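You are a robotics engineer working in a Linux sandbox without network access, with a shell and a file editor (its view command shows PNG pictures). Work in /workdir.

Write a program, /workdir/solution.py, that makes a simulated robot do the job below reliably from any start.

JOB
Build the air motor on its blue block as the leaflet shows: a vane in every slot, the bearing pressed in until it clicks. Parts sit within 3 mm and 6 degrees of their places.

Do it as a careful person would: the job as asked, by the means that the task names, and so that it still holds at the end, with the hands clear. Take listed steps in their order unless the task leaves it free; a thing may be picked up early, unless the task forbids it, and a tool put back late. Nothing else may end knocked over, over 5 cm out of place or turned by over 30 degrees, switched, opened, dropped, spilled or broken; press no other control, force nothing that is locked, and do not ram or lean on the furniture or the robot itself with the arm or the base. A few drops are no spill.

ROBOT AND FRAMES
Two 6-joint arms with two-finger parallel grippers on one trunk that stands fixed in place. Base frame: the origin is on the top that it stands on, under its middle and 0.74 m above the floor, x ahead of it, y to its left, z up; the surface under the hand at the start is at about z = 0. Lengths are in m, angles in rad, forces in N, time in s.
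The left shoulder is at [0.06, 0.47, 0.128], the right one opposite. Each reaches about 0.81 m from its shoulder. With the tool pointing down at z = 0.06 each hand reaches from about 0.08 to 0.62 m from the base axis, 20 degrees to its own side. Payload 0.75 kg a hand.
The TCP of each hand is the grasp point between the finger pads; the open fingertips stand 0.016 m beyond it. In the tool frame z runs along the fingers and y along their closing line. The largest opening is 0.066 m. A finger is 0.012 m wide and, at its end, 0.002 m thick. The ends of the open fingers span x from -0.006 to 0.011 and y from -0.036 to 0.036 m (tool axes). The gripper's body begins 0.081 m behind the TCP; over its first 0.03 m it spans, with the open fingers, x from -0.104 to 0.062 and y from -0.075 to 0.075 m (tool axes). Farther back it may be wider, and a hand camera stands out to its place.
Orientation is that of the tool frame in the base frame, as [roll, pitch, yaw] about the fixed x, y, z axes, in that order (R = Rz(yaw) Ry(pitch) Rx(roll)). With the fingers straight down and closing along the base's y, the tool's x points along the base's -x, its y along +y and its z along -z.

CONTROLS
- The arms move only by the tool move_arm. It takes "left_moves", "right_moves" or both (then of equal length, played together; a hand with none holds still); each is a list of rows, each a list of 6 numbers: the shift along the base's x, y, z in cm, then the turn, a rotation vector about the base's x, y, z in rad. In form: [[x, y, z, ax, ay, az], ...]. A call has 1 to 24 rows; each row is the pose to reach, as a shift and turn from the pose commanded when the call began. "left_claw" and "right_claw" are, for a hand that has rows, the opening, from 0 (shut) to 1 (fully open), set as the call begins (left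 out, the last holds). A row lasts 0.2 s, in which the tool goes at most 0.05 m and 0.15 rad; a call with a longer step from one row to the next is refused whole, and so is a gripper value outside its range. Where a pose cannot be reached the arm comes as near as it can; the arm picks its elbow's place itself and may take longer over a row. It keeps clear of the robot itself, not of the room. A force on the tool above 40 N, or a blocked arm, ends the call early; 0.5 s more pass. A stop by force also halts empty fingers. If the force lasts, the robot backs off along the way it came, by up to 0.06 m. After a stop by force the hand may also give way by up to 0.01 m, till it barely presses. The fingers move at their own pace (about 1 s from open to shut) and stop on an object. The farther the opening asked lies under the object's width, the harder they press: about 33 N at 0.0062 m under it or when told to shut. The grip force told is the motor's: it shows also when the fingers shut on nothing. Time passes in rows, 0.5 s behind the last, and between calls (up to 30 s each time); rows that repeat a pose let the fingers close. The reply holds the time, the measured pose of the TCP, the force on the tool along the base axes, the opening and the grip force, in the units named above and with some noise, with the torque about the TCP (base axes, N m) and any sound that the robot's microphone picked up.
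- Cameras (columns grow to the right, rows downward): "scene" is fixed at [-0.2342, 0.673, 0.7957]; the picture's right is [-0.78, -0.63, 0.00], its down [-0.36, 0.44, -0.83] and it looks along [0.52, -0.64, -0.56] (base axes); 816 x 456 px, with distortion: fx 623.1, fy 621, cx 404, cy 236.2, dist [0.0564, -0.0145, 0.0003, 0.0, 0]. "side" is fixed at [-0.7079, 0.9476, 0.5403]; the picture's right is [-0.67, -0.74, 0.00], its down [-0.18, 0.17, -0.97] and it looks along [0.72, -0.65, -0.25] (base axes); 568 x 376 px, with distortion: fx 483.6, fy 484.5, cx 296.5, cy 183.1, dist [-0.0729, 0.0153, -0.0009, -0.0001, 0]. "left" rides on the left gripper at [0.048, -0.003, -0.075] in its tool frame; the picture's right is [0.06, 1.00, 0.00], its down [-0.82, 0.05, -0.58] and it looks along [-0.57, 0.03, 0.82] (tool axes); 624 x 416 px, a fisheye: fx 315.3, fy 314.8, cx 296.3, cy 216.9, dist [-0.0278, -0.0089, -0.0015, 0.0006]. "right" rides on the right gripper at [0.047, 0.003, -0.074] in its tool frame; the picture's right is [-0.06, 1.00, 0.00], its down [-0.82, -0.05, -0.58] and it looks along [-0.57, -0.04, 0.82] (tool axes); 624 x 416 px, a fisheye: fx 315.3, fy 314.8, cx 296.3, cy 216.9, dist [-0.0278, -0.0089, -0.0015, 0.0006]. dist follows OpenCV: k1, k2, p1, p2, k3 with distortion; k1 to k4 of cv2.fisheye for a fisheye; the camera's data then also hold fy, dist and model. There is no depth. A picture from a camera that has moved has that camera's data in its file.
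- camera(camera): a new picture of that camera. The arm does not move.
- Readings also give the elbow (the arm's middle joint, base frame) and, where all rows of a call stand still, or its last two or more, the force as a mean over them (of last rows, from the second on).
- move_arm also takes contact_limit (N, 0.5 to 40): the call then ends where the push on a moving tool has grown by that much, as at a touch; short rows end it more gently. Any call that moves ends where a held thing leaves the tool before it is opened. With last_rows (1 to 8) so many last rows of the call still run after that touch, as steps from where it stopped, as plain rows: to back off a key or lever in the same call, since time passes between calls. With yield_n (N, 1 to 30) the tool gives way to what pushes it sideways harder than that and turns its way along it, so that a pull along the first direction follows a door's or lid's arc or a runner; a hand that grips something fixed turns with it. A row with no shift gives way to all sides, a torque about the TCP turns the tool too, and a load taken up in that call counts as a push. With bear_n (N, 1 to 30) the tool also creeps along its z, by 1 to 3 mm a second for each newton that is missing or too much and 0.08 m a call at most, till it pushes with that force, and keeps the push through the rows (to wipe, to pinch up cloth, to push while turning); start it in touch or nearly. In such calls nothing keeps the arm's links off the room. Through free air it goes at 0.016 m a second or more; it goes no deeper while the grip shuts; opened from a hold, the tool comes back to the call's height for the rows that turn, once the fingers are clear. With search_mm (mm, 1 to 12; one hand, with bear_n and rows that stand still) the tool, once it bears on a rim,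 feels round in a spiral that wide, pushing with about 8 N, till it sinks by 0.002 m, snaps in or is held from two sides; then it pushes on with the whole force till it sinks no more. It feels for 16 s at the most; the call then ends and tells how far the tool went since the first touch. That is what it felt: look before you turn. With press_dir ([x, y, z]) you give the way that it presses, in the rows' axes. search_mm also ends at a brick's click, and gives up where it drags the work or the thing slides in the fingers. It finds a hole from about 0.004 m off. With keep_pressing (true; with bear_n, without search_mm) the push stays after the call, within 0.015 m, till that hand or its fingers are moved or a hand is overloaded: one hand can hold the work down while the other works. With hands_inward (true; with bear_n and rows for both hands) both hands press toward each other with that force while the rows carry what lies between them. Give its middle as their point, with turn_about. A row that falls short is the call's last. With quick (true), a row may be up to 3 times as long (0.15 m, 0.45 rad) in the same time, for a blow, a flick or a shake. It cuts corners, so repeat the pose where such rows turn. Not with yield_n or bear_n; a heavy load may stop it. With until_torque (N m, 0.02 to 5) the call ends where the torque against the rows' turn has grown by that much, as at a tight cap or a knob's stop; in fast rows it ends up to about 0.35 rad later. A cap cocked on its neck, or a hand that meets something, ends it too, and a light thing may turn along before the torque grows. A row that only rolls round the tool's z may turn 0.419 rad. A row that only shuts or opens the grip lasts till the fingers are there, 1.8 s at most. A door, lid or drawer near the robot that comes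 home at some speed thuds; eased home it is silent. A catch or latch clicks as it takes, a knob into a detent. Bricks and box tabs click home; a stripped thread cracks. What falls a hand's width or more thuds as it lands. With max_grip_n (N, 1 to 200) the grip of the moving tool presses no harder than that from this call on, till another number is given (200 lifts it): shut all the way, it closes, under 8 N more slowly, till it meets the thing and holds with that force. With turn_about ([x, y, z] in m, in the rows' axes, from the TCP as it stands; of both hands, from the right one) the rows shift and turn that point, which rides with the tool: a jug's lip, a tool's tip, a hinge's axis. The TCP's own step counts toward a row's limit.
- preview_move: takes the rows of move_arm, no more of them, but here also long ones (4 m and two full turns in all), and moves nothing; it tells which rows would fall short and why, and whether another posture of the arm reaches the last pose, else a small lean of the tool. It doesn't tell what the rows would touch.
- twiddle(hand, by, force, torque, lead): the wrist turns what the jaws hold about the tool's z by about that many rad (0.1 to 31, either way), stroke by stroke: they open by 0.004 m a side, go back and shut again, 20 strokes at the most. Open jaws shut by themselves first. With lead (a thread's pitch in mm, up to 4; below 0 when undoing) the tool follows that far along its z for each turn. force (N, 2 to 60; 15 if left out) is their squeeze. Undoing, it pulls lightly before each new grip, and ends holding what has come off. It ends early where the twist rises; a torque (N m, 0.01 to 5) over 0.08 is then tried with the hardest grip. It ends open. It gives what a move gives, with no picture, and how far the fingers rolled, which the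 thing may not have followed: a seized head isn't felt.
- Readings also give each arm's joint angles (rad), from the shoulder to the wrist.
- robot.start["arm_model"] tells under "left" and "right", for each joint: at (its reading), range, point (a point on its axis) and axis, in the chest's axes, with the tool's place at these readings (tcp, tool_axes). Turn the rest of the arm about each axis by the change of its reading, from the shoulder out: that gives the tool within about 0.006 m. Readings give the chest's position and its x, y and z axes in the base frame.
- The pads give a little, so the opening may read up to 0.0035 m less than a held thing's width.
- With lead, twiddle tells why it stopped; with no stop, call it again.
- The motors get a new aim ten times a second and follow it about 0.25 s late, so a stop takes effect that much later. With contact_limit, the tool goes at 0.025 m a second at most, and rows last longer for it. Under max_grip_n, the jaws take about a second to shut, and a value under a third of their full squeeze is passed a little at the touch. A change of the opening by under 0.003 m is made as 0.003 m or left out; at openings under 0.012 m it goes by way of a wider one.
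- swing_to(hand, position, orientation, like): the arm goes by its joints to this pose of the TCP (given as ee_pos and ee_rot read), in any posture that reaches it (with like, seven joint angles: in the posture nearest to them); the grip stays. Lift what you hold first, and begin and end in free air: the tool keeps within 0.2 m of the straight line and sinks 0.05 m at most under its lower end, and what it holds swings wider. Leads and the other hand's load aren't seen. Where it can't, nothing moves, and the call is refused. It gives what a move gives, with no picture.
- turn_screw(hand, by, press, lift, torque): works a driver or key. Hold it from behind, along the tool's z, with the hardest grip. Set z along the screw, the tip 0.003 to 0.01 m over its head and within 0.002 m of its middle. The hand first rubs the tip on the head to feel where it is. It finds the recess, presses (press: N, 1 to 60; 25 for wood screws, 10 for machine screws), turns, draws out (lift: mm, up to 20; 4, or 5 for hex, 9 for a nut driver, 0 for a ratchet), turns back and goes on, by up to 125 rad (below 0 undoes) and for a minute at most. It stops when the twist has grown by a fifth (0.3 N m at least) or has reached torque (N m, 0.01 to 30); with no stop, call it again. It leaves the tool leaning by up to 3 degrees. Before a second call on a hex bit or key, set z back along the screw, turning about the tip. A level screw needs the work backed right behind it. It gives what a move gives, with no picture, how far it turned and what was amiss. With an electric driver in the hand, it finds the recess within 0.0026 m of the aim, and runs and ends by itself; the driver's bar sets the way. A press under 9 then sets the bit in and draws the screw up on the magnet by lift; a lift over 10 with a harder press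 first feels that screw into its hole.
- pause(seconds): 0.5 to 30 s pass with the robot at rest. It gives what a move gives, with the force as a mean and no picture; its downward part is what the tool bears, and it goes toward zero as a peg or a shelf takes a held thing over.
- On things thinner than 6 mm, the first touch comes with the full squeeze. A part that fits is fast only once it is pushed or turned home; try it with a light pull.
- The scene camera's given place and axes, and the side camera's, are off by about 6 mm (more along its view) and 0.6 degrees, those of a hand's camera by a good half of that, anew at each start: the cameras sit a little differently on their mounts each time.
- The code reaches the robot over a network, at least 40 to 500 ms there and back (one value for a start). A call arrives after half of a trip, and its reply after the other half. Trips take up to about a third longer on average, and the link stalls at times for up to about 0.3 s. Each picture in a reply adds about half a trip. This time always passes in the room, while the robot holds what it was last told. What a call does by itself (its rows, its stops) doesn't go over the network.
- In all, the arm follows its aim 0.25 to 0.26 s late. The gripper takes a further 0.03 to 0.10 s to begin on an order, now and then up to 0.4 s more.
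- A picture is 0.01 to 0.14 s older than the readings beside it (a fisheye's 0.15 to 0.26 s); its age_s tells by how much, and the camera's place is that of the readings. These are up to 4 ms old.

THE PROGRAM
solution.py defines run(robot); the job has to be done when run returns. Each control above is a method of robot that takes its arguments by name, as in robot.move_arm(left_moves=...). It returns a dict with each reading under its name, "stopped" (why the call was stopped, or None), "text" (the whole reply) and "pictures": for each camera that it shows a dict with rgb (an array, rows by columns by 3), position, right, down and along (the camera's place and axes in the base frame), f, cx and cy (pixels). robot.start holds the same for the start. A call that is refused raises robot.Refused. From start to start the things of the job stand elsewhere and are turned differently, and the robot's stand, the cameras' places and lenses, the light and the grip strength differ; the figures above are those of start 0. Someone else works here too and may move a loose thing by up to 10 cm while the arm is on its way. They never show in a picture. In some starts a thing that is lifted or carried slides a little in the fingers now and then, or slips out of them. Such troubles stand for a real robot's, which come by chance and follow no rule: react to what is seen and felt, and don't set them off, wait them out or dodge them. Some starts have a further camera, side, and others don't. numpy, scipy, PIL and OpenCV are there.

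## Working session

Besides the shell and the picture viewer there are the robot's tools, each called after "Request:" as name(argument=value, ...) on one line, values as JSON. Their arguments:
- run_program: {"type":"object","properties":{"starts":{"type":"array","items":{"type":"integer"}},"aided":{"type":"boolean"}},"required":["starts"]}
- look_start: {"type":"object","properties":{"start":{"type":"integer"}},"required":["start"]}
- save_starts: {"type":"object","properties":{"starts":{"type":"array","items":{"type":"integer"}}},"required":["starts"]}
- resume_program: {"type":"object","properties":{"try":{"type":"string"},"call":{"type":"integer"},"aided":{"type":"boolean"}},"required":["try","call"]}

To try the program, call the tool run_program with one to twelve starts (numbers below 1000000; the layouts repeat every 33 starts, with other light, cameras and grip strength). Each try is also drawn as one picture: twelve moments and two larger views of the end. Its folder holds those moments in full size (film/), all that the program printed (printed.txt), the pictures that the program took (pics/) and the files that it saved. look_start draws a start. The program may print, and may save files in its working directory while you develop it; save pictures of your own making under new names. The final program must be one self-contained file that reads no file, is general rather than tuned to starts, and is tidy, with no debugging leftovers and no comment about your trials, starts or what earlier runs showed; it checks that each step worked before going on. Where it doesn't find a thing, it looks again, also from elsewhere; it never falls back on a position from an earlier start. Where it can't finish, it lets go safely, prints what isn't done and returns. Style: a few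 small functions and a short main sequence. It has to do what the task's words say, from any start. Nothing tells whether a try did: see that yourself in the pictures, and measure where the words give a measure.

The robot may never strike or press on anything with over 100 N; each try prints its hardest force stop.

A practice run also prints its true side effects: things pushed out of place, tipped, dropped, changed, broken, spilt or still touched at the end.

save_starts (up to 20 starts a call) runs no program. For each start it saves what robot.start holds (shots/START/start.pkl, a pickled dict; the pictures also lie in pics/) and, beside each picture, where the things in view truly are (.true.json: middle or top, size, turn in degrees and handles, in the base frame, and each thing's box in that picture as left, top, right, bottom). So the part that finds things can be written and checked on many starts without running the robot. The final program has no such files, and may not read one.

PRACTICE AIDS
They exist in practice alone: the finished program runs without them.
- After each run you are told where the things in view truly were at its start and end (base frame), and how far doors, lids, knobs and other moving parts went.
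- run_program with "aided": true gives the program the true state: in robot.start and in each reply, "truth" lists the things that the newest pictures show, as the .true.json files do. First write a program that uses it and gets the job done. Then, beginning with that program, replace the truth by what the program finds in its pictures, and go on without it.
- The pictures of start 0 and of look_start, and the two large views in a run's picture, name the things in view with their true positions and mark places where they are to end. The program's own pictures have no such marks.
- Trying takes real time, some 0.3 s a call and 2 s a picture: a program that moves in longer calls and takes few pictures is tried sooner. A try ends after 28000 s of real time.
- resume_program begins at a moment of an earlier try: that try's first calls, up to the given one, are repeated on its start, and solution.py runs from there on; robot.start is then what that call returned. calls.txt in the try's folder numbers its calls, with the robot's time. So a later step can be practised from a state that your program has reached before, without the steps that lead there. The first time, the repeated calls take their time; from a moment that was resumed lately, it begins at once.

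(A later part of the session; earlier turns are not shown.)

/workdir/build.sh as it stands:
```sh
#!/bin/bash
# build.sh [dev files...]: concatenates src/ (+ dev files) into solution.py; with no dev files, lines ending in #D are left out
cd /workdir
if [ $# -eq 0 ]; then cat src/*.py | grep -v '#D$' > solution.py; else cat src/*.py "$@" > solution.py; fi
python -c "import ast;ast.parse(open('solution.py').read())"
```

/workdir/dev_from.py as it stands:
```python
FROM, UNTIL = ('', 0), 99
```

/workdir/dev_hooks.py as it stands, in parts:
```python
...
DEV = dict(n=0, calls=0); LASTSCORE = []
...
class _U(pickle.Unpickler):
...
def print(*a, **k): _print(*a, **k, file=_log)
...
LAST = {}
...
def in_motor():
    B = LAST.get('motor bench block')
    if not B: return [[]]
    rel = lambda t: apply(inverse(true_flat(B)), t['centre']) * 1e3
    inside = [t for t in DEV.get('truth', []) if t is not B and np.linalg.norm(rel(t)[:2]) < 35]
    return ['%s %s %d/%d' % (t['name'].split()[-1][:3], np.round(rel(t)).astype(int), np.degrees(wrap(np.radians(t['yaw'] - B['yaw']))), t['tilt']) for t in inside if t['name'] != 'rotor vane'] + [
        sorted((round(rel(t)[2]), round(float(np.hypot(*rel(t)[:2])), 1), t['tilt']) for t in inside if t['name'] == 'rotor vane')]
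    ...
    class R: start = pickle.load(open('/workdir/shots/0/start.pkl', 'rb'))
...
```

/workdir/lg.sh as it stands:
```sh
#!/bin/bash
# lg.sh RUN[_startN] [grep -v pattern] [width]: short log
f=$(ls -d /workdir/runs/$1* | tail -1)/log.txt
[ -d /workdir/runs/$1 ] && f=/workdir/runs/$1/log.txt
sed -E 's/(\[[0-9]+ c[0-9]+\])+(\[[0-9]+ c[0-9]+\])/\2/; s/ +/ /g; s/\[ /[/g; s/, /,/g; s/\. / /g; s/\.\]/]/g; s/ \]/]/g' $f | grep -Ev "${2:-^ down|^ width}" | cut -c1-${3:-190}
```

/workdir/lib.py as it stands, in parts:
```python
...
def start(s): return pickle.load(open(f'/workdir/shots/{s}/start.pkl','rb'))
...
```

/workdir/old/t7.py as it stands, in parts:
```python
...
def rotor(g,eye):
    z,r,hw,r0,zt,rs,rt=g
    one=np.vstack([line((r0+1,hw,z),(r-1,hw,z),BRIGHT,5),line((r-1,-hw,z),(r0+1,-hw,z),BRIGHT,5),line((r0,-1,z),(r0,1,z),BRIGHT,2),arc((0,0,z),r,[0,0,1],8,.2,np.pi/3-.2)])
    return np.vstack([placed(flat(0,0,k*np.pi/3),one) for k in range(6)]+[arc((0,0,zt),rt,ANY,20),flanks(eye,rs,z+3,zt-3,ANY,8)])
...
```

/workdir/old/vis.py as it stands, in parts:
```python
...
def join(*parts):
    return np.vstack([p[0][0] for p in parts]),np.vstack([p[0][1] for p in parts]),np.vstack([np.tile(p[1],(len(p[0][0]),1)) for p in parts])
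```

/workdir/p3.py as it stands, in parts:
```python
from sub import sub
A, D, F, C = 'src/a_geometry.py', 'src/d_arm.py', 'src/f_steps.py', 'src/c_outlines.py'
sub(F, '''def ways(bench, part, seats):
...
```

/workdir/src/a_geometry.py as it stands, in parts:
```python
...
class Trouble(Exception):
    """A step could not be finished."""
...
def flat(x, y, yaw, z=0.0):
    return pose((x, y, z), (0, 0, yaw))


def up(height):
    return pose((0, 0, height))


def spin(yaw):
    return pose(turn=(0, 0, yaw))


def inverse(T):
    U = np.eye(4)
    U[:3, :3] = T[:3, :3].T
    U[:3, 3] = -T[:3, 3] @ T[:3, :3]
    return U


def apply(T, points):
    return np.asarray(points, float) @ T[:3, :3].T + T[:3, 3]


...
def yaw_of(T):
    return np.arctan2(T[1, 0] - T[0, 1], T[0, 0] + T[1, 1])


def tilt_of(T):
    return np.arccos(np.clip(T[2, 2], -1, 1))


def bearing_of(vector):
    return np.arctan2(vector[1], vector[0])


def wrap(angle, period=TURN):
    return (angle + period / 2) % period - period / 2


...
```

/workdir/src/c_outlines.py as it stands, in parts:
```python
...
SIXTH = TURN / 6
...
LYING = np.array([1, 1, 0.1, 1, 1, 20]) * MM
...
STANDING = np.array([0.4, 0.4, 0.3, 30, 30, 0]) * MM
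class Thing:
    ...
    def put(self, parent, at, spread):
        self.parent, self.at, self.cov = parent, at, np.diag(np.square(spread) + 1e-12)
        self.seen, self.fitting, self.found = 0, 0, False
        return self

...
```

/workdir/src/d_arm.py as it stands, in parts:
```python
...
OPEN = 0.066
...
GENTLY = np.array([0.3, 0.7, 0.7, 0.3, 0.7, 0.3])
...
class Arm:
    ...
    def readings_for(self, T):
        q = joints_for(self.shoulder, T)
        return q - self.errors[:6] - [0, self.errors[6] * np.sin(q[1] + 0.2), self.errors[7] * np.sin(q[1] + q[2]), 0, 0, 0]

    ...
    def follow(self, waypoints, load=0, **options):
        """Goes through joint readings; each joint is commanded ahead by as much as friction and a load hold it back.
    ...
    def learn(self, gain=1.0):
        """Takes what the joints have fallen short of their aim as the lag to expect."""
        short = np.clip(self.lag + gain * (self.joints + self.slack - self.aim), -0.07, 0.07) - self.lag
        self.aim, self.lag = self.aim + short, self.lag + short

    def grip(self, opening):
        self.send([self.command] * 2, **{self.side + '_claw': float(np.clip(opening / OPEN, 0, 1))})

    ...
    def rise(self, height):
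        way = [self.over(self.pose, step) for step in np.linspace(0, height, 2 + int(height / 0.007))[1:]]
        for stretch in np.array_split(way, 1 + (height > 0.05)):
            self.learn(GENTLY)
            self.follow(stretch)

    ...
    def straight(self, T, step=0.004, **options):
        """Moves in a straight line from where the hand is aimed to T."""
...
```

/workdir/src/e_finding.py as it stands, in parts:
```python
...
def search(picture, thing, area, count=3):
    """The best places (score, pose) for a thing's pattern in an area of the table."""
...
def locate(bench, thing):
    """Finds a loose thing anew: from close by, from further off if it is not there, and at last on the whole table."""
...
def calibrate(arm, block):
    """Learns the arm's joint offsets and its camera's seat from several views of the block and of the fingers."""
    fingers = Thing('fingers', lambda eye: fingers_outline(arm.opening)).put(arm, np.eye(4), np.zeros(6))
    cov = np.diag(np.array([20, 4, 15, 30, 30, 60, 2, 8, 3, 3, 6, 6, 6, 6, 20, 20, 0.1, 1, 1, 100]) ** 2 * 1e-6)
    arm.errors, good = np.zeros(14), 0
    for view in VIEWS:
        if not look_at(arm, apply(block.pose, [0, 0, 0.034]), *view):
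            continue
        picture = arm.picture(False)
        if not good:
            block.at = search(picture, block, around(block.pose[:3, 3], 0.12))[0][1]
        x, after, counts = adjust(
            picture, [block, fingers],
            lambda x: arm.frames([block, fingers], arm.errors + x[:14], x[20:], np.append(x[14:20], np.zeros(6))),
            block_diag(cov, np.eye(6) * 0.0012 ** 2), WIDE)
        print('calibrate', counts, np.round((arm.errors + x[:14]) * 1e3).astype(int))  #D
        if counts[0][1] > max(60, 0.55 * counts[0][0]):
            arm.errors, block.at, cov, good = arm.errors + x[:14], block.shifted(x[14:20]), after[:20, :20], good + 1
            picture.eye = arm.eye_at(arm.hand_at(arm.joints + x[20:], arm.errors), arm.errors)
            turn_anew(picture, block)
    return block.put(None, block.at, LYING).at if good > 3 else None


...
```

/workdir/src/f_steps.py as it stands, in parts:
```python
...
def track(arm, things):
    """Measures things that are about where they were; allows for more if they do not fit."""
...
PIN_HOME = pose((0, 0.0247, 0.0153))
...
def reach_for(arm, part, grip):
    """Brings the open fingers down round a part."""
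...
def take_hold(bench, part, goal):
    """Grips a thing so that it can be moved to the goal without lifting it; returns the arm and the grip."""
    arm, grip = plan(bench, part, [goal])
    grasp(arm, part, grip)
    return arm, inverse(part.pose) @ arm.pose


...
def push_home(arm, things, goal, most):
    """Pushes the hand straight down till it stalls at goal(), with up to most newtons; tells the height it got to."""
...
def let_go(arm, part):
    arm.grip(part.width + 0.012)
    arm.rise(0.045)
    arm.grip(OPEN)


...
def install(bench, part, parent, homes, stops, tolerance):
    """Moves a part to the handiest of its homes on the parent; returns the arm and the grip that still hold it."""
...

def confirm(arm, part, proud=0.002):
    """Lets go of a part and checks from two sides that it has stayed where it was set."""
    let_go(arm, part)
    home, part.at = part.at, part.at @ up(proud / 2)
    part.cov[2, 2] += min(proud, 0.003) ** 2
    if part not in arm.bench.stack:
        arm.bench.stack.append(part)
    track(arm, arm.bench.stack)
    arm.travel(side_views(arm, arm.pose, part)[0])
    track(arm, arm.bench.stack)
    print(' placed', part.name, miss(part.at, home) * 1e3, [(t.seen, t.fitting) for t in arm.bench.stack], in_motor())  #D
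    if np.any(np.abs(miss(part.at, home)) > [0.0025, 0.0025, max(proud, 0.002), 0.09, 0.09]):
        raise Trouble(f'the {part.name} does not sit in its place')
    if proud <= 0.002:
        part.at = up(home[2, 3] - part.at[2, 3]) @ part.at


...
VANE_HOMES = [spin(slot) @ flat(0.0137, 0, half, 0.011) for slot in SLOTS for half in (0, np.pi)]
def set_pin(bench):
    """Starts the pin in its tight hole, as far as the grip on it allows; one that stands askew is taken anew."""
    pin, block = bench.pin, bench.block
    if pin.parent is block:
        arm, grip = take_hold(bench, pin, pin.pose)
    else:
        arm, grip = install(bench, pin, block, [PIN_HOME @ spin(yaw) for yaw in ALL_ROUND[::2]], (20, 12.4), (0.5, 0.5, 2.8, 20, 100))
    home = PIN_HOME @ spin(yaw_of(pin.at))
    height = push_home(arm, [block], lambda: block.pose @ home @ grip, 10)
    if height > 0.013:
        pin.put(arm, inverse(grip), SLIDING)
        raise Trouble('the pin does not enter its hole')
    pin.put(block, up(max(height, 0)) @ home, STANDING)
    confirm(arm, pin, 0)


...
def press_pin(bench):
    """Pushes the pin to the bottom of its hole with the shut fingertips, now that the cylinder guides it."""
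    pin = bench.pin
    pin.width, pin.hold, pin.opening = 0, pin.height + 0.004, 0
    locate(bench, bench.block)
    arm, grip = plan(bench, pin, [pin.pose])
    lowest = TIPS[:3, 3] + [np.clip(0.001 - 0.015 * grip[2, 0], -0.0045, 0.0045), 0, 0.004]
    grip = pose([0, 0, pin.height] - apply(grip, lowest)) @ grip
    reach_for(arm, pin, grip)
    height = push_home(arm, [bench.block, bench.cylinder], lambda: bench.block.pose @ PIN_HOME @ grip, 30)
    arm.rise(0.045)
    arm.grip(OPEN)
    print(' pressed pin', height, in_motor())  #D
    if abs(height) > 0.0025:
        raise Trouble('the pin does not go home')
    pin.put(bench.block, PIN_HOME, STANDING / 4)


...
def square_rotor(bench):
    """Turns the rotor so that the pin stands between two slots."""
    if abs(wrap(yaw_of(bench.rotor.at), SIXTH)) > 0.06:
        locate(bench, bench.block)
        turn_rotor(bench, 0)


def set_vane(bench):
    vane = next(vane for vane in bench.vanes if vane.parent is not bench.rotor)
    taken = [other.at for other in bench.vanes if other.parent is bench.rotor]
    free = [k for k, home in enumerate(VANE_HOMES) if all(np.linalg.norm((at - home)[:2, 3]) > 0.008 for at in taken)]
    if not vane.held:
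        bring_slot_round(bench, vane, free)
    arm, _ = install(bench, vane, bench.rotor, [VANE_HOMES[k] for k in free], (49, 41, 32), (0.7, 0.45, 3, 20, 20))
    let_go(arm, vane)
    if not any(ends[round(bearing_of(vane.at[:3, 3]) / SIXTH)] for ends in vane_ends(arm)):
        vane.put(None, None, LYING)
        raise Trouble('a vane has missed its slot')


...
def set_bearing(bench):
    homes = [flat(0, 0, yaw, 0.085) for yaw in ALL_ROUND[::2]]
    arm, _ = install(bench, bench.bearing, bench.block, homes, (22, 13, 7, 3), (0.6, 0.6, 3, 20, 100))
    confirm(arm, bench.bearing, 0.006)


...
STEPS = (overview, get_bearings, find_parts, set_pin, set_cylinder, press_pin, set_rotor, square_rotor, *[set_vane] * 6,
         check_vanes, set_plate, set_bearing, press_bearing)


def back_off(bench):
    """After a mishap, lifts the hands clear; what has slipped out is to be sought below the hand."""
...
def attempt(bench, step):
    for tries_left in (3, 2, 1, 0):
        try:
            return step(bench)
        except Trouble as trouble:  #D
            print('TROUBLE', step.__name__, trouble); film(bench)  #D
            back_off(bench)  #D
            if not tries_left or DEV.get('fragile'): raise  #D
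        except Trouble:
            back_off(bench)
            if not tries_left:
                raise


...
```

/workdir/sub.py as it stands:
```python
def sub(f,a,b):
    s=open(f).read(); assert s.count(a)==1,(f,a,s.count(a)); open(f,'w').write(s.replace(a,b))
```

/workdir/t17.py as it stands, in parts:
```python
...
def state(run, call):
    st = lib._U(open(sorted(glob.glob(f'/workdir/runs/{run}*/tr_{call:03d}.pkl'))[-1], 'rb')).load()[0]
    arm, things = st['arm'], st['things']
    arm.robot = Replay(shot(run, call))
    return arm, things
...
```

```bash
cd /workdir && cat > p4.py <<'E'
from sub import sub
F = 'src/f_steps.py'
sub(F, '''def confirm(arm, part, proud=0.002):
    """Lets go of a part and checks from two sides that it has stayed where it was set."""
    let_go(arm, part)
    home, part.at = part.at, part.at @ up(proud / 2)
    part.cov[2, 2] += min(proud, 0.003) ** 2
''', '''def confirm(arm, part, proud=0.0):
    """Lets go of a part and checks from two sides that it has stayed where it was set; it may stand a little proud."""
    let_go(arm, part)
    spread = min(proud or 0.002, 0.003)
    home, part.at = part.at, part.at @ up(spread / 2)
    part.cov[2, 2] += spread ** 2
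''')
sub(F, "[0.0025, 0.0025, max(proud, 0.002), 0.09, 0.09]", "[0.0025, 0.0025, 0.002 + proud, 0.09, 0.09]")
sub(F, "    if proud <= 0.002:\n", "    if not proud:\n")
sub(F, "confirm(arm, pin, 0)", "confirm(arm, pin, max(0.008 - height, 0.0005))")
sub(F, "confirm(arm, bench.bearing, 0.006)", "confirm(arm, bench.bearing, 0.004)")
E
PYTHONPATH=. python p4.py; for d in runs/05[0-8]*; do [ -f $d/log.txt ] && grep -q calibrate $d/log.txt && { echo -n "${d#runs/}: "; grep -o 'calibrate \[([0-9, ]*), ([0-9, ]*)' $d/log.txt | sed -E 's/calibrate \[\(([0-9]+), ([0-9]+)\), \(([0-9]+), ([0-9]+)\)/\1 \2 \3 \4/' | awk '{printf "%d/%d ", 100*$2/($1+.01), 100*$4/($3+.01)}'; echo; }; done; ./lg.sh 058_start73 xxxx 150 | grep -A1 calibrate | head -26
```

```text
050_start15: 99/97 98/99 99/99 99/99 98/98 99/99 99/99 95/98 97/99 98/92 98/98 98/99 
050_start4: 99/89 99/84 99/85 99/86 97/89 93/84 99/88 93/93 99/94 99/97 97/97 98/96 
054_start39: 23/64 20/63 20/78 17/81 21/64 27/63 22/99 41/98 30/98 30/97 40/93 26/98 98/92 95/94 98/99 98/92 97/94 95/99 99/93 99/93 99/89 99/97 98/98 98/99 
054_start42: 97/94 92/96 93/96 93/90 88/92 87/93 99/94 94/96 99/99 99/99 99/99 99/99 
054_start50: 96/99 96/97 99/99 99/99 99/99 98/98 94/97 95/90 99/97 99/99 98/93 99/99 
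054_start52: 88/99 86/99 86/98 87/97 86/99 87/96 99/97 93/99 99/99 99/99 98/99 98/99 
058_start67: 94/99 95/90 99/96 99/92 98/97 97/92 94/96 97/84 99/97 99/96 99/99 99/93 
058_start73: 60/86 32/88 31/90 41/80 31/84 26/85 99/99 94/99 99/96 99/99 98/99 99/99 94/86 83/81 85/82 83/85 86/74 84/78 99/99 93/99 98/96 99/99 98/99 98/99 
058_start80: 94/93 96/94 98/99 99/99 99/88 97/99 93/93 95/92 99/96 99/98 97/99 98/77 
058_start82: 95/96 96/96 99/99 99/96 96/99 96/97 93/88 96/86 98/99 99/99 98/97 99/96 
058_start83: 94/99 93/96 99/99 99/99 99/99 99/97 94/94 95/90 99/97 99/99 99/94 98/99 
058_start85: 91/99 88/99 86/97 88/98 89/98 88/99 93/99 94/99 99/99 99/99 99/98 98/99 
058_start87: 95/98 97/99 98/98 98/96 89/98 93/99 94/98 95/99 99/92 99/99 97/93 98/99 
058_start89: 93/86 96/78 99/99 99/98 98/85 99/97 95/92 95/93 98/99 99/99 98/86 98/99 
058_start91: 93/98 93/99 99/99 99/99 99/99 97/99 94/99 95/99 99/99 99/99 97/99 98/98 
058_start92: 99/98 94/97 99/84 99/98 98/99 97/99 99/92 99/84 99/99 99/90 96/97 98/93 
058_start93: 94/98 97/99 99/99 99/99 98/98 95/99 95/99 98/94 99/99 99/89 99/99 98/98 
058_start97: 98/94 97/93 99/93 98/93 96/93 92/89 99/99 98/99 99/99 99/99 99/99 99/99 
[1 c7]calibrate [(168,101),(76,66)] [2 4 25 14 -72 20 1 7 -3 -2 -2 -4 -1 5]
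[2 c9]calibrate [(168,55),(76,67)] [4 0 34 10 -75 20 0 10 -3 -2 -2 -6 -1 5]
[3 c12]calibrate [(168,53),(76,69)] [-4 3 27 12 -76 20 1 8 -3 -2 -2 -4 -2 5]
[4 c15]calibrate [(168,69),(76,61)] [0 1 32 8 -75 25 0 9 -3 -2 -2 -6 0 5]
[5 c18]calibrate [(168,53),(76,64)] [-6 3 25 5 -72 36 0 7 -3 -2 -2 -3 -2 5]
[6 c20]calibrate [(168,44),(76,65)] [-7 2 27 10 -73 25 0 8 -3 -2 -2 -4 -1 5]
[7 c25]calibrate [(148,148),(76,76)] [0 0 -4 6 -13 -12 0 -1 1 2 0 -2 1 2]
[8 c27]calibrate [(160,152),(76,76)] [4 -1 -2 3 -16 -14 0 -1 1 2 0 -2 2 2]
[9 c29]calibrate [(157,156),(76,73)] [5 -2 -2 6 -13 -21 0 -1 1 2 0 -2 3 2]
[10 c31]calibrate [(158,158),(76,76)] [6 -2 -2 5 -13 -18 0 -1 1 2 0 -2 2 2]
[11 c33]calibrate [(168,165),(76,76)] [6 -2 -2 4 -13 -17 0 -1 1 2 0 -3 2 2]
[12 c35]calibrate [(156,156),(76,76)] [6 -2 -1 4 -13 -18 0 -1 1 2 0 -3 2 2]
CHECKPOINT views65 call 65
--
[14 c80]calibrate [(168,159),(76,66)] [1 0 -2 8 -33 10 0 0 -3 -2 -2 -2 -2 5]
[15 c82]calibrate [(168,140),(76,62)] [-1 0 -2 28 -32 -24 0 -1 -3 -2 -2 -3 -2 5]
[16 c84]calibrate [(164,141),(76,63)] [0 0 -3 25 -30 -19 0 -1 -3 -2 -2 -4 -1 5]
[17 c87]calibrate [(168,140),(76,65)] [-1 0 -3 26 -30 -21 0 -1 -3 -2 -2 -4 0 5]
[18 c89]calibrate [(168,146),(76,57)] [-1 0 -3 26 -30 -20 0 -1 -3 -2 -2 -4 0 5]
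[19 c91]calibrate [(166,141),(76,60)] [0 0 -3 25 -30 -18 0 -1 -3 -2 -2 -4 0 5]
[20 c96]calibrate [(147,147),(76,76)] [-1 0 -4 3 -16 3 0 -1 1 2 0 -1 0 2]
[21 c98]calibrate [(161,151),(76,76)] [-2 -1 -2 1 -15 -3 0 -2 1 2 0 -2 1 2]
[22 c100]calibrate [(157,155),(76,73)] [-5 -1 -2 4 -13 -11 0 -2 1 2 0 -2 2 2]
[23 c102]calibrate [(158,158),(76,76)] [-5 -1 -2 5 -13 -13 0 -2 1 2 0 -2 2 2]
[24 c104]calibrate [(168,165),(76,76)] [-8 -1 -2 4 -13 -12 -1 -1 1 2 0 -2 2 2]
[25 c106]calibrate [(156,153),(76,76)] [-8 -2 -2 4 -13 -12 0 -1 1 2 0 -2 2 2]
```

```bash
cd /workdir && sed -i 's/if counts\[0\]\[1\] > max(60, 0.55 \* counts\[0\]\[0\]):/if counts[0][1] > max(60, 0.72 * counts[0][0]):/' src/e_finding.py; for s in 87 67 80 92; do echo == $s; ./lg.sh 058_start$s 'xxxx' 200 | sed -n '/STEP press_pin/,/STEP set_rotor/p' | grep -E "plan|round|push|pressed|STOP" | sed -E 's/^\[[0-9]+ c/c/' | cut -c1-150; done; grep -h "pressed pin" runs/05*/log.txt | sed -E 's/.*pressed pin (.{8}).*(pin \[[^]]*\]).*/\1 \2/'
```

```text
== 87
plan pin right 0.51 lean 0.0 [0.91 0.42 1.4 0.01 1.34 -1.54] [0.91 0.42 1.4 0.01 1.34 -1.54]
c208] round [0.2 -0.1 -0.3 1.59 3.34] [(58,58),(0,0),(54,40)]
c210] push 0 [2.55 1.27 4.81] [8.46 -3.47 -0.09] [-7.4,-10.1,-1.1] [0 -1 2 -0 -2 -2] ['pin [0 25 54] 88/1']
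c212] push 2.5 [1.59 -0.54 4.2] [-1.17 -6.06 -0.39] [9.5,11.0,12.9] [-2 -0 -2 2 -4 -6] ['pin [1 25 53] 88/2']
c214] push 5.0 [0.27 -1.39 3.55] [-2.2 -0.98 -0.22] [8.8,9.6,17.3] [-3 -1 -2 -2 -5 -4] ['pin [1 25 53] 88/3']
c216] push 7.5 [0.66 -0.5 2.99] [2.39 -4.92 -0.2] [6.2,6.5,18.0] [-3 -2 -0 -3 -4 -4] ['pin [1 25 52] 88/2']
c218] push 10.0 [0.75 -0.23 2.68] [3.63 -4.03 -0.91] [3.5,1.9,16.3] [-4 -5 3 -5 -8 -4] ['pin [1 25 52] 88/2']
c220] push 12.5 [0.72 -0.25 2.5] [3.42 -4.03 -1.55] [5.9,5.3,21.2] [-5 -7 4 -6 -10 -4] ['pin [1 25 52] 88/2']
 push 15.0 [0.5 0.86 -2.09] [-0.15 -1.58 -0.23] [5.6,3.8,16.7] [-5 -10 6 -6 -13 -3] ['pin [1 25 51] 86/3']
c224] push 15.0 [0.59 0.92 -2.37] [-0.05 -1.81 0.11] [9.8,10.5,22.5] [-5 -6 8 -7 -18 -3] ['pin [1 25 51] 86/3']
 pressed pin -0.0023793925475526917 ['cyl [0 0 53] 0/0','pin [0 24 50] 86/1',[]]
== 67
plan pin left 0.24 lean 0.0 [-1.32 0.37 1.46 -0.01 1.3 0.88] [-1.32 0.37 1.46 -0.01 1.3 0.88]
c225] round [-0.49 -0.12 1.59 2.77 -5.44] [(68,66),(4,1),(62,43)]
c227] push 0 [-0.87 -0.31 7.78] [-7.09 -1.87 0.93] [-3.5,12.2,-3.0] [-0 -0 -3 -0 5 4] ['pin [0 24 56] -119/1']
c229] push 2.5 [-0.86 -0.45 7.74] [-0.9 1.7 2.25] [-4.1,13.4,1.7] [-1 -4 0 -0 1 1] ['pin [0 24 56] -119/1']
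c231] push 5.0 [-0.63 -0.62 7.68] [-3.31 0.81 1.88] [-2.8,8.2,9.0] [-2 -4 -2 -1 3 -0] ['pin [0 24 56] -119/1']
 push 7.5 [0.83 -2.07 7.51] [-13.69 -2.94 1.68] [1.4,-4.4,15.5] [-3 -5 -3 -2 3 -0] ['pin [1 24 56] -119/3']
c235] push 10.0 [1.13 -0.39 7.62] [-3.15 -1.45 1.58] [-2.7,6.7,13.0] [-1 -5 -6 -3 -1 -0] ['pin [0 25 56] -119/2']
 push 12.5 [0.37 1.88 5.36] [7.59 -3.71 1.18] [2.6,-10.2,23.3] [-1 -8 -3 -3 -4 -1] ['pin [-1 26 53] -119/3']
c239] push 12.5 [0.1 2.52 3.43] [10.63 0.6 1.13] [1.1,-3.3,21.3] [0 -8 0 -0 -3 -1] ['pin [-1 25 52] -119/2']
c241] push 12.5 [0.07 0.64 1.97] [-5.81 1.04 0.53] [1.5,-6.0,24.7] [0 -10 4 1 -1 -3] ['pin [-1 25 51] -119/1']
c243] push 12.5 [0.05 0.18 1.88] [0.94 2.33 0.77] [-3.4,15.5,15.2] [1 -10 5 0 -3 -2] ['pin [0 24 50] -119/1']
c245] push 15.0 [0.19 -0.51 1.52] [-5.26 0.57 1.08] [0.1,-1.1,24.3] [1 -10 1 -1 2 -2] ['pin [0 25 50] -119/2']
c247] push 17.5 [0.29 -0.79 1.48] [-7.19 -1.22 -3.48] [-1.7,2.7,23.0] [2 -9 -0 -2 2 0] ['pin [0 25 50] -119/2']
c249] push 20.0 [0.74 -0.53 0.2] [-4.32 -5.38 -7.12] [-0.1,0.5,26.4] [3 -11 -1 -3 1 4] ['pin [0 25 49] -121/2']
c251] push 20.0 [0.36 -0.54 -0.86] [-0.14 -5.57 8.92] [0.3,-0.7,25.6] [2 -12 1 -1 -3 7] ['pin [0 25 48] -119/2']
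STOPPED stopped in row 1 (left hand): the force on the tool passed its limit at 40 N (the readings are from after the stop); the commanded pose is now
c253] push 20.0 [0.12 0.71 -0.56] [-7.23 -1.74 6.65] [-2.3,6.9,-2.9] [1 -11 -0 3 -4 -1] ['pin [0 24 48] -119/1']
 pressed pin -0.0005474394880143896 ['cyl [0 0 53] 0/0','pin [0 24 48] -119/1',[]]
== 80
plan pin right -0.02 lean 0.0 [1.17 0.17 1.77 0.01 1.21 -0.49] [1.17 0.17 1.77 0.01 1.21 -0.49]
c216] round [-0.12 0.2 0.71 4.21 -4.81] [(70,58),(2,0),(52,40)]
c218] push 0 [-0.06 -0.1 8.16] [3.74 -0.76 9.59] [-1.7,-4.4,7.0] [-1 -2 1 1 -1 2] ['pin [-1 24 56] 122/1']
c220] push 2.5 [-0.14 -0.09 8.11] [3.75 -0.92 -5.39] [1.0,1.5,11.9] [-1 -5 2 2 -2 -4] ['pin [-1 24 56] 121/1']
c222] push 5.0 [-0.08 0.12 8.07] [3.7 -1.32 4.55] [3.9,5.2,21.6] [-1 -7 3 2 -3 -2] ['pin [-1 24 56] 121/1']
c224] push 7.5 [-0.2 0.05 7.99] [4.53 -2.56 -3.81] [0.6,-1.8,18.1] [-1 -9 4 2 -4 -4] ['pin [-1 24 56] 121/1']
c226] push 10.0 [-0.37 -0.24 7.96] [2.62 -2.82 -2.34] [0.4,-3.3,19.5] [-1 -12 5 2 -6 -2] ['pin [-1 24 56] 121/0']
c228] push 12.5 [-0.42 -0.46 5.47] [-3.47 -0.06 11.01] [-1.2,0.2,20.9] [-0 -15 7 1 -6 0] ['pin [-1 24 54] 122/0']
c230] push 12.5 [-0.41 -0.57 3.65] [-8.96 1.02 -3.06] [0.5,0.4,22.9] [1 -14 9 0 -7 -4] ['pin [-1 24 52] 121/0']
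c232] push 12.5 [-0.07 -0.65 2.2] [-9.62 4.15 8.28] [-1.3,0.0,22.3] [2 -12 6 -1 -2 -1] ['pin [-1 24 51] 121/0']
c234] push 12.5 [-0.09 -0.35 -0.29] [-2.82 5.05 -0.56] [2.9,6.0,26.9] [2 -9 3 -1 5 -6] ['pin [-1 24 48] 121/0']
c236] push 12.5 [0.36 -0.13 -0.29] [-4.92 -2.8 -3.58] [1.4,4.4,31.7] [0 -7 3 1 5 -8] ['pin [-1 24 48] 121/1']
 pressed pin -0.00030909954303015574 ['cyl [0 0 53] 0/0','pin [0 24 48] 121/1',[]]
== 92
plan pin left 0.04 lean 0.15 [-1.38 0.22 1.7 0.02 1.11 -0] [-1.38 0.22 1.7 0.02 1.11 -0]
c210] round [2.02 -0.22 0.18 5.04 1.38] [(58,58),(8,6),(62,37)]
c212] push 0 [-0.74 1.79 7.78] [3.45 -0.37 3.78] [-0.7,12.6,-0.2] [2 -1 1 2 -2 0] ['pin [0 25 56] -147/1']
c214] push 2.5 [-0.53 0.38 7.87] [4.95 -0.13 -7.61] [-2.9,14.7,5.9] [1 -4 2 3 2 -4] ['pin [-1 24 56] -148/1']
c216] push 5.0 [-0.65 0.16 6.26] [-3.22 -0.98 -2.99] [1.9,-6.9,18.1] [-0 -4 -1 4 8 -0] ['pin [-1 24 54] -148/1']
c218] push 5.0 [-0.59 0.19 6.04] [-4.86 0.72 -0.66] [2.1,-2.6,14.0] [-1 -5 2 4 4 0] ['pin [-1 24 54] -148/1']
c220] push 7.5 [-0.4 0.02 6] [0.14 1.81 8.26] [-0.5,9.8,11.9] [-1 -8 4 3 2 0] ['pin [-1 24 54] -147/1']
c222] push 10.0 [-0.14 -0.21 6] [-1.66 0.93 -2.32] [0.2,7.4,17.9] [-2 -9 3 2 4 -5] ['pin [-1 24 54] -148/1']
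c224] push 12.5 [-0.13 -0.4 5.91] [-3.43 -1.17 -3.94] [0.6,1.3,21.2] [-1 -10 2 1 6 -3] ['pin [-1 23 54] -148/1']
c226] push 15.0 [0.06 -0.02 4.95] [-2.83 1.2 6.97] [0.0,0.4,21.4] [-2 -11 2 1 5 -1] ['pin [-1 24 53] -147/1']
c228] push 15.0 [-0.07 -0.02 4.66] [-0.56 -1.21 -9.44] [0.0,7.4,20.2] [-1 -12 3 1 3 -4] ['pin [-1 24 53] -148/1']
c230] push 17.5 [-0.56 0.5 -0.26] [6.79 1.97 0.16] [1.1,-2.7,25.1] [-2 -13 2 1 4 1] ['pin [-1 24 48] -148/1']
c232] push 17.5 [-0.55 0.41 -0.19] [0.12 1.38 8.34] [3.5,-11.8,35.5] [-2 -9 4 0 2 1] ['pin [-1 24 48] -147/1']
 pressed pin -0.00019476333017232061 ['cyl [-1 -1 53] 0/0','pin [-1 24 48] -147/1',[]]
3.666160 pin [ 0 25 48]
-0.00108 pin [-1 24 48]
-0.00064 pin [ 0 24 48]
-0.00071 pin [-1 25 48]
-0.00415 pin [ 0 24 48]
-0.00072 pin [ 0 24 48]
-0.00054 pin [ 0 24 48]
-0.00041 pin [-1 25 48]
-0.00030 pin [ 0 24 48]
-0.00030 pin [-1 24 48]
-0.00113 pin [-1 25 48]
-0.00237 pin [ 0 24 50]
-4.87390 pin [ 0 25 48]
-0.00019 pin [-1 24 48]
-0.00023 pin [ 1 24 48]
-0.00056 pin [ 0 25 48]
```

```bash
cd /workdir && for s in 82 67 80 83 87 92 91; do echo == $s; ./lg.sh 058_start$s 'xxxx' 400 | sed -n '/STEP set_vane/,$p' | grep -E "ends|rotor yaw|placed|END|turned" | python -c "
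import sys,re
last=None
for l in sys.stdin:
    if 'turned' in l: print(' T'+l.split('turned')[1].split()[0],end=''); continue
    v=re.findall(r'\((\d+),([\d.]+),(\d+)\)',l)
    s=' '.join(r+('/'+t if int(t)>1 else '')+('z'+z if z!='52' else '') for z,r,t in v)
    k=re.search('ends|rotor yaw|placed [a-z]|END',l)[0]
    if s!=last or k!='ends': print(' |',k.replace('ends','').replace('rotor yaw',''),s,end='')
    last=s
print()"; done
```

```text
== 82
 |  15.0 |  15.0 15.3 T-1.05 |  15.2 16.4 |  15.1 15.2 15.8 T-1.15 |  15.0 15.3 16.1 |  15.0 15.3 16.0 16.1 T-1.06 |  15.0 16.1 16.6 17.2 |  15.0 16.6 17.0 17.1 17.2 T-1.11 |  15.0 15.2 16.1 17.5 17.8 |  15.0 15.1 15.2 16.1 17.5 17.8 T0.96 |  15.2 15.6 16.1 17.0 18.0 18.2 T1.22 |  14.4 15.0 15.7 16.6 18.0 18.9 | END 14.4 15.0 15.7 16.1 18.0 19.7
== 67
 |  15.2 |  15.0 15.2 |  15.0 15.1 15.2 |  14.1 15.0 15.1 15.2 |  14.1 15.0 15.1 15.2 15.6 T-1.04 |  14.9 15.8 16.1 16.2 16.4 |  14.3 14.9 15.8 16.1 16.2 16.4 | placed f 14.3 14.9 15.8 16.1 16.2 16.4 | placed b 14.2 14.3 15.8 16.2 16.3 16.3 | END 14.2 14.3 15.8 15.8 16.3 16.3
== 80
 |  15.2 |  13.6 15.2 |  13.6 15.0 15.2 |  13.6 15.0 15.2 17.1 |  13.6 15.0 15.2 15.6 17.1 |  13.0 13.6 15.0 15.2 15.6 17.1 | placed f 13.0 13.9 14.4 15.2 15.6 17.1 | placed b 13.0 13.9 14.4 15.2 15.6 17.1 | END 13.0 13.9 15.0 15.2 15.6 17.1
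== 83
 |  14.9 |  14.9 14.9 |  14.9 14.9 17.3 T1.03 |  14.3 14.6 16.3 |  14.3 14.9 16.3 16.3 T1.04 |  14.3 14.6 15.6 17.0 |  14.3 14.3 14.6 15.6 17.0 |  14.3 14.3 14.6 15.6 15.8 17.0 | placed f 14.3 14.3 14.6 15.6 15.8 17.0 | placed b 14.3 14.3 14.6 15.6 15.8 17.0 | END 14.3 14.6 14.6 15.6 15.8 17.0
== 87
 |  17.1 |  15.0 16.6 |  14.1 15.0 16.6 |  14.1 14.2 15.0 16.6 |  14.1 14.2 15.0 15.1 16.6 |  13.9 14.1 14.2 15.0 15.1 17.5 | placed f 13.9 14.1 14.2 15.0 15.1 16.6 | placed b 13.9 14.1 14.2 15.0 15.1 16.6 | END 13.9 14.1 14.2 15.0 15.1 16.6
== 92
 |  16.2 |  15.0 16.2 |  15.0 15.3 16.2 |  12.6 15.0 15.3 16.2 |  12.6 15.0 15.3 16.1 16.2 |  13.6 14.9 15.0 15.3 16.1 16.2 | placed f 12.6 14.9 15.0 15.3 16.1 16.2 | placed b 12.6 14.9 15.0 15.3 16.1 16.2 | END 12.6 14.9 15.0 15.3 16.1 16.2
== 91
 |  14.0 |  14.0 14.0 |  14.0 14.0 14.4 T-1.03 |  13.9 14.2 15.3 |  13.9 14.2 15.3 16.0 T1.05 |  15.0 15.3 15.3 16.0 T1.1 |  15.3 15.7 16.0 17.1 |  15.3 15.7 16.0 16.2 17.2 T1.06 |  15.7 15.8 16.1 16.1 17.8 T1.03 |  15.7 15.8 16.0 16.1 17.5 |  15.7 15.8 16.0 16.1 17.2 17.5 T1.06 |  15.0 15.7 16.0 16.1 17.2 18.4 T1.05 |  15.7 15.8 16.0 16.1 17.9 18.0 | END 15.7 15.8 16.0 16.0 17.5 17.8
```

```bash
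cd /workdir && cat > t46.py <<'E'
from t17 import *
import sys
rows=[]
for d in sorted(glob.glob('runs/%s*' % sys.argv[1])):
    run = d[5:]; L = open(d + '/log.txt').read().split('\n')
    for k, l in enumerate(L):
        if 'lower vane' in l and ' ends' in L[k + 1] + L[k+2] and 'lower' not in L[k+1]:
            e = L[k + 1] if ' ends' in L[k+1] else L[k+2]
            c = int(re.findall(r'c(\d+)\]', ' '.join(L[:k + 1]))[-1])
            arm, things = state(run, c); track(arm, things); v = things[-1]; b = arm.bench
            rel = inverse(b.rotor.pose) @ v.pose
            slot = round(bearing_of(rel[:3, 3]) / SIXTH); R = spin(-slot * SIXTH) @ rel
            foot, top = apply(R, [0, 0, 0]) * 1e3, apply(R, [0, 0, .044]) * 1e3
            cam = (spin(-slot * SIXTH) @ inverse(b.rotor.pose) @ arm.pose)[0, 0]
            ends = [float(x) for x in re.findall(r'ends \[([^\]]*)\]', e)[0].split()]
            phi = np.degrees(wrap(yaw_of(b.rotor.at) + slot * SIXTH - np.pi / 2))
            rows.append((int(run[-2:]), abs(phi), cam, *foot, top[0], ends[slot]))
rows = np.array(rows); rows = rows[np.argsort(rows[:, -1])]
for r in rows: print('%d phi%3d cam%5.1f foot %.1f %.1f %.0f top %.1f -> %.1f' % tuple(r))
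E
OMP_NUM_THREADS=1 python t46.py 058
```

```text
80 phi151 cam -1.0 foot 14.5 0.3 43 top 14.5 -> -5.5
80 phi 90 cam -1.0 foot 14.6 -0.5 43 top 14.5 -> -5.5
91 phi148 cam -1.0 foot 14.5 0.4 43 top 14.4 -> -5.5
82 phi149 cam  0.9 foot 12.7 -0.1 45 top 12.9 -> 13.3
83 phi 29 cam  1.0 foot 13.8 -0.3 42 top 13.7 -> 13.3
87 phi 29 cam  1.0 foot 13.3 -0.4 42 top 13.4 -> 13.3
92 phi 30 cam  1.0 foot 13.9 0.5 46 top 13.6 -> 13.3
93 phi 30 cam  0.8 foot 13.8 0.0 45 top 13.9 -> 13.3
83 phi151 cam  0.9 foot 13.9 -0.3 46 top 13.8 -> 13.7
91 phi 91 cam  1.0 foot 13.3 0.5 42 top 13.3 -> 13.7
67 phi 28 cam  1.0 foot 12.9 0.4 44 top 12.8 -> 13.7
67 phi 30 cam  1.0 foot 12.9 0.2 44 top 12.8 -> 13.7
92 phi 29 cam -1.0 foot 14.3 0.3 45 top 14.1 -> 13.7
91 phi 31 cam  1.0 foot 13.1 -0.4 44 top 13.1 -> 14.1
87 phi 90 cam -1.0 foot 14.2 0.4 44 top 14.1 -> 14.1
87 phi150 cam  1.0 foot 13.6 0.1 43 top 13.7 -> 14.1
80 phi 29 cam  0.9 foot 13.8 -0.3 43 top 13.7 -> 14.1
80 phi 31 cam  1.0 foot 13.1 -0.4 44 top 13.1 -> 14.1
91 phi 30 cam  1.0 foot 13.7 -0.2 43 top 13.8 -> 14.1
93 phi 89 cam  0.9 foot 13.6 -0.4 44 top 13.7 -> 14.5
80 phi149 cam  1.0 foot 12.7 0.4 42 top 12.7 -> 14.5
87 phi 30 cam  1.0 foot 12.9 -0.3 41 top 12.9 -> 14.5
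67 phi 89 cam  1.0 foot 13.9 -0.0 46 top 13.8 -> 14.5
67 phi150 cam  1.0 foot 13.6 0.4 41 top 13.5 -> 14.5
93 phi 90 cam  0.9 foot 13.3 -0.1 44 top 13.2 -> 14.5
92 phi 89 cam  1.0 foot 13.5 -0.1 42 top 13.5 -> 14.9
83 phi 89 cam  1.0 foot 13.3 0.3 43 top 13.5 -> 14.9
83 phi149 cam  0.8 foot 14.8 -0.1 43 top 14.7 -> 14.9
67 phi 89 cam  1.0 foot 12.7 -0.2 44 top 12.7 -> 14.9
67 phi149 cam  1.0 foot 13.9 -0.1 42 top 13.9 -> 15.3
82 phi 89 cam  0.9 foot 14.2 -0.3 43 top 14.3 -> 15.3
80 phi 89 cam  1.0 foot 14.2 -0.2 44 top 14.3 -> 15.3
93 phi 92 cam  0.9 foot 13.8 0.3 43 top 13.8 -> 15.3
93 phi 91 cam  0.9 foot 13.8 -0.2 43 top 13.9 -> 15.3
91 phi 90 cam  1.0 foot 15.3 0.4 40 top 15.3 -> 15.3
92 phi149 cam  1.0 foot 13.7 -0.3 45 top 13.8 -> 15.3
82 phi 84 cam  0.9 foot 13.6 -0.3 44 top 13.7 -> 15.3
87 phi150 cam  1.0 foot 13.9 0.4 42 top 13.9 -> 15.3
82 phi 84 cam  0.9 foot 14.6 -0.5 41 top 14.5 -> 15.7
87 phi 89 cam  1.0 foot 13.2 0.3 43 top 13.2 -> 15.7
93 phi 90 cam  0.9 foot 14.9 0.3 43 top 14.9 -> 15.7
91 phi 90 cam  1.0 foot 14.9 -0.1 45 top 15.0 -> 15.7
92 phi 89 cam  1.0 foot 12.9 0.2 43 top 12.9 -> 15.7
82 phi 89 cam  0.9 foot 14.3 -0.2 44 top 14.4 -> 16.1
82 phi 86 cam  0.9 foot 14.1 -0.1 44 top 14.1 -> 16.1
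83 phi149 cam  1.0 foot 14.8 0.3 45 top 14.8 -> 16.1
83 phi149 cam  1.0 foot 14.0 0.4 41 top 14.0 -> 17.3
92 phi149 cam  1.0 foot 14.6 0.6 41 top 14.6 -> 18.1
```

```bash
cd /workdir && cat > p5.py <<'E'
from sub import sub
F = 'src/f_steps.py'
sub(F, """    reach_for(arm, pin, grip)
    height = push_home(arm, [bench.block, bench.cylinder], lambda: bench.block.pose @ PIN_HOME @ grip, 30)
    arm.rise(0.045)
    arm.grip(OPEN)
    print(' pressed pin', height, in_motor())  #D
    if abs(height) > 0.0025:
        raise Trouble('the pin does not go home')
    pin.put(bench.block, PIN_HOME, STANDING / 4)
""", """    for tolerance in (0.0012, 0.0018, 0.0025):
        reach_for(arm, pin, grip)
        height = push_home(arm, [bench.block, bench.cylinder], lambda: bench.block.pose @ PIN_HOME @ grip, 30)
        arm.rise(0.045)
        print(' pressed pin', height, in_motor())  #D
        pin.put(bench.block, up(np.clip(height, 0, 0.008)) @ PIN_HOME, STANDING / 4)
        if abs(height + 0.0004) < tolerance:
            return arm.grip(OPEN)
    raise Trouble('the pin does not go home')
""")
sub(F, """    arm, _ = install(bench, vane, bench.rotor, [VANE_HOMES[k] for k in free], (49, 41, 32), (0.7, 0.45, 3, 20, 20))
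""", """    arm, grip = install(bench, vane, bench.rotor, [VANE_HOMES[k] for k in free], (49, 41, 33), (0.7, 0.45, 3, 20, 20))
    arm.learn(GENTLY)
    arm.straight(bench.rotor.pose @ flat(*(-0.07 * vane.at[:2, 3]), 0, 0.031) @ vane.at @ grip)
""")
sub(F, """        except Trouble as trouble:  #D
""", """        except MISHAPS as trouble:  #D
""")
sub(F, """        except Trouble:
            back_off(bench)
""", """        except MISHAPS:
            back_off(bench)
""")
sub(F, """        except Trouble as trouble:
            print(f'Stopped""", """        except MISHAPS as trouble:
            print(f'Stopped""")
sub(F, """         check_vanes, set_plate, set_bearing, press_bearing)
""", """         check_vanes, set_plate, set_bearing, press_bearing)
MISHAPS = (Trouble, ValueError, cv2.error)
""")
E
PYTHONPATH=. python p5.py; grep -n "clear = part.height" -B3 -A10 src/f_steps.py | head -30; time OMP_NUM_THREADS=1 python dry.py 19 25 4 7 31 20
```

```text
167-    """Brings the open fingers down round a part."""
168-    things = [thing for thing in (part.parent, None if part.lying else part) if thing]
169-    things = arm.bench.stack if part in arm.bench.stack else things
170:    clear = part.height - apply(grip, TIPS[:3, 3])[2] + 0.01
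171-    arm.grip(part.opening)
172-    arm.travel(up(clear + 0.012) @ part.pose @ grip)
173-    settle(arm, things, lambda: up(clear) @ part.pose @ grip, lambda: inverse(grip) @ up(part.hold), (1, 1, 3, 20, 20))
174-    for height in (0.006, 0):
175-        arm.learn(GENTLY)
176-        arm.straight(up(height) @ part.pose @ grip)
177-    track(arm, things)
178-    print(' round', miss(arm.pose @ inverse(grip) @ up(part.hold), part.pose @ up(part.hold)) * 1e3, [(t.seen, t.fitting) for t in things])  #D
179-
180-
19 rows 3604 cpu 49 part 7 set_vane/r/z16 | p:l2 c:r0 c:l2 p:l3 r:l2 v:l3 v:l3 v:r9 r:l2 v:r9 r:l2 v:r9 r:l2 v:r9 f:l1 b:r8 r:l2
25 rows 3621 cpu 57 part 8 set_vane/r/z16 | p:l2 c:r3 p:r3 r:l2 v:r3 v:r3 r:l3 v:r3 r:l3 v:r3 r:l3 v:r3 r:l3 v:r3 f:r1 f:r3 b:r3 r:l2
4 rows 3150 cpu 57 pole 14 set_plate/r/z13 part 8 set_vane/r/z16 | p:l6 c:l0 c:r0 p:r0 r:r3 v:r2 v:r2 v:r3 v:r3 v:r2 v:r5 f:r3 f:r1 b:r0 r:r0
7 rows 2859 cpu 51 part 8 set_vane/r/z16 | p:r8 c:r1 p:r0 r:r0 v:r2 v:r2 v:r3 v:r2 v:r3 r:r0 v:r1 v:r2 f:r0 b:r0 r:r0
31 rows 2625 cpu 46 part 7 set_vane/r/z16 | p:r3 c:r1 p:r0 r:r6 v:r2 v:r2 v:r2 v:r2 v:r2 v:r2 f:r2 b:r0 r:r0
20 rows 3070 cpu 51 part 8 set_vane/r/z16 | p:r8 c:l0 c:r2 p:r0 r:r0 v:r2 v:r2 v:r3 v:r2 v:r3 r:r0 r:r0 v:r8 f:r3 b:r0 r:r0
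real	2m40.251s
user	5m10.749s
sys	0m0.288s
```

```bash
cd /workdir && cat > p6.py <<'E'
from sub import sub
F = 'src/f_steps.py'
sub(F, """        pin.put(bench.block, up(np.clip(height, 0, 0.008)) @ PIN_HOME, STANDING / 4)
        if abs(height + 0.0004) < tolerance:
""", """        if abs(height + 0.0004) < tolerance:
            pin.put(bench.block, PIN_HOME, STANDING / 4)
""")
E
PYTHONPATH=. python p6.py; cat > dev_turn.py <<'E'
def vane_list(bench):
    B = LAST['motor bench block']; R = LAST['motor rotor']
    out = [apply(inverse(flat(*R['centre'][:2], np.radians(B['yaw']))), t['centre']) * 1e3 for t in DEV['truth'] if t['name'] == 'rotor vane']
    return sorted((int(np.degrees(bearing_of(p) - np.pi / 2) % 360), round(float(np.hypot(*p[:2])), 1)) for p in out)
def turn_exp(bench, angle, method):
    rotor = bench.rotor
    angle -= wrap(yaw_of(rotor.at) + angle, SIXTH)
    arm, grip = take_hold(bench, rotor, rotor.pose @ spin(angle))
    arm.learn(GENTLY); n = abs(angle) / SIXTH; lift = 0
    turns = np.linspace(0, angle, int(9 * n) + 2)
    if method == 'slow': turns = np.linspace(0, angle, int(47 * n) + 2)
    if method == 'wiggle': turns = [0.3, 0.3, -0.3, -0.3] * 3 + [angle]
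    if method == 'lift': lift = 0.005; arm.straight(up(lift) @ rotor.pose @ grip)
    arm.follow([arm.readings_for(up(lift) @ rotor.pose @ spin(turn) @ grip) for turn in turns])
    rotor.put(bench.block, rotor.at @ spin(angle), LYING * [0.6, 0.6, 5, 1, 1, 4])
    let_go(arm, rotor)
    track(arm, bench.stack)
    print(' EXP', method, round(angle, 2), round(np.pi - tilt_of(grip), 2), vane_list(bench))
_check_vanes = check_vanes
def check_vanes(bench):
    locate(bench, bench.block)
    print(' EXP start', vane_list(bench))
    k = int(abs(bench.robot.start['truth'][0]['yaw'])) % 3
    with suppress(Trouble):
        for method in (('slow', 'lift'), ('lift', 'slow'), ('slow', 'plain'))[k]:
            for _ in range(4):
                turn_exp(bench, SIXTH, method)
        turn_exp(bench, 0, 'wiggle')
    square_rotor(bench)
STEPS = tuple(check_vanes if s is _check_vanes else s for s in STEPS)
E
./from.sh '' 0; ./build.sh dev_hooks.py dev_from.py dev_turn.py
```

```text
(no output)
```

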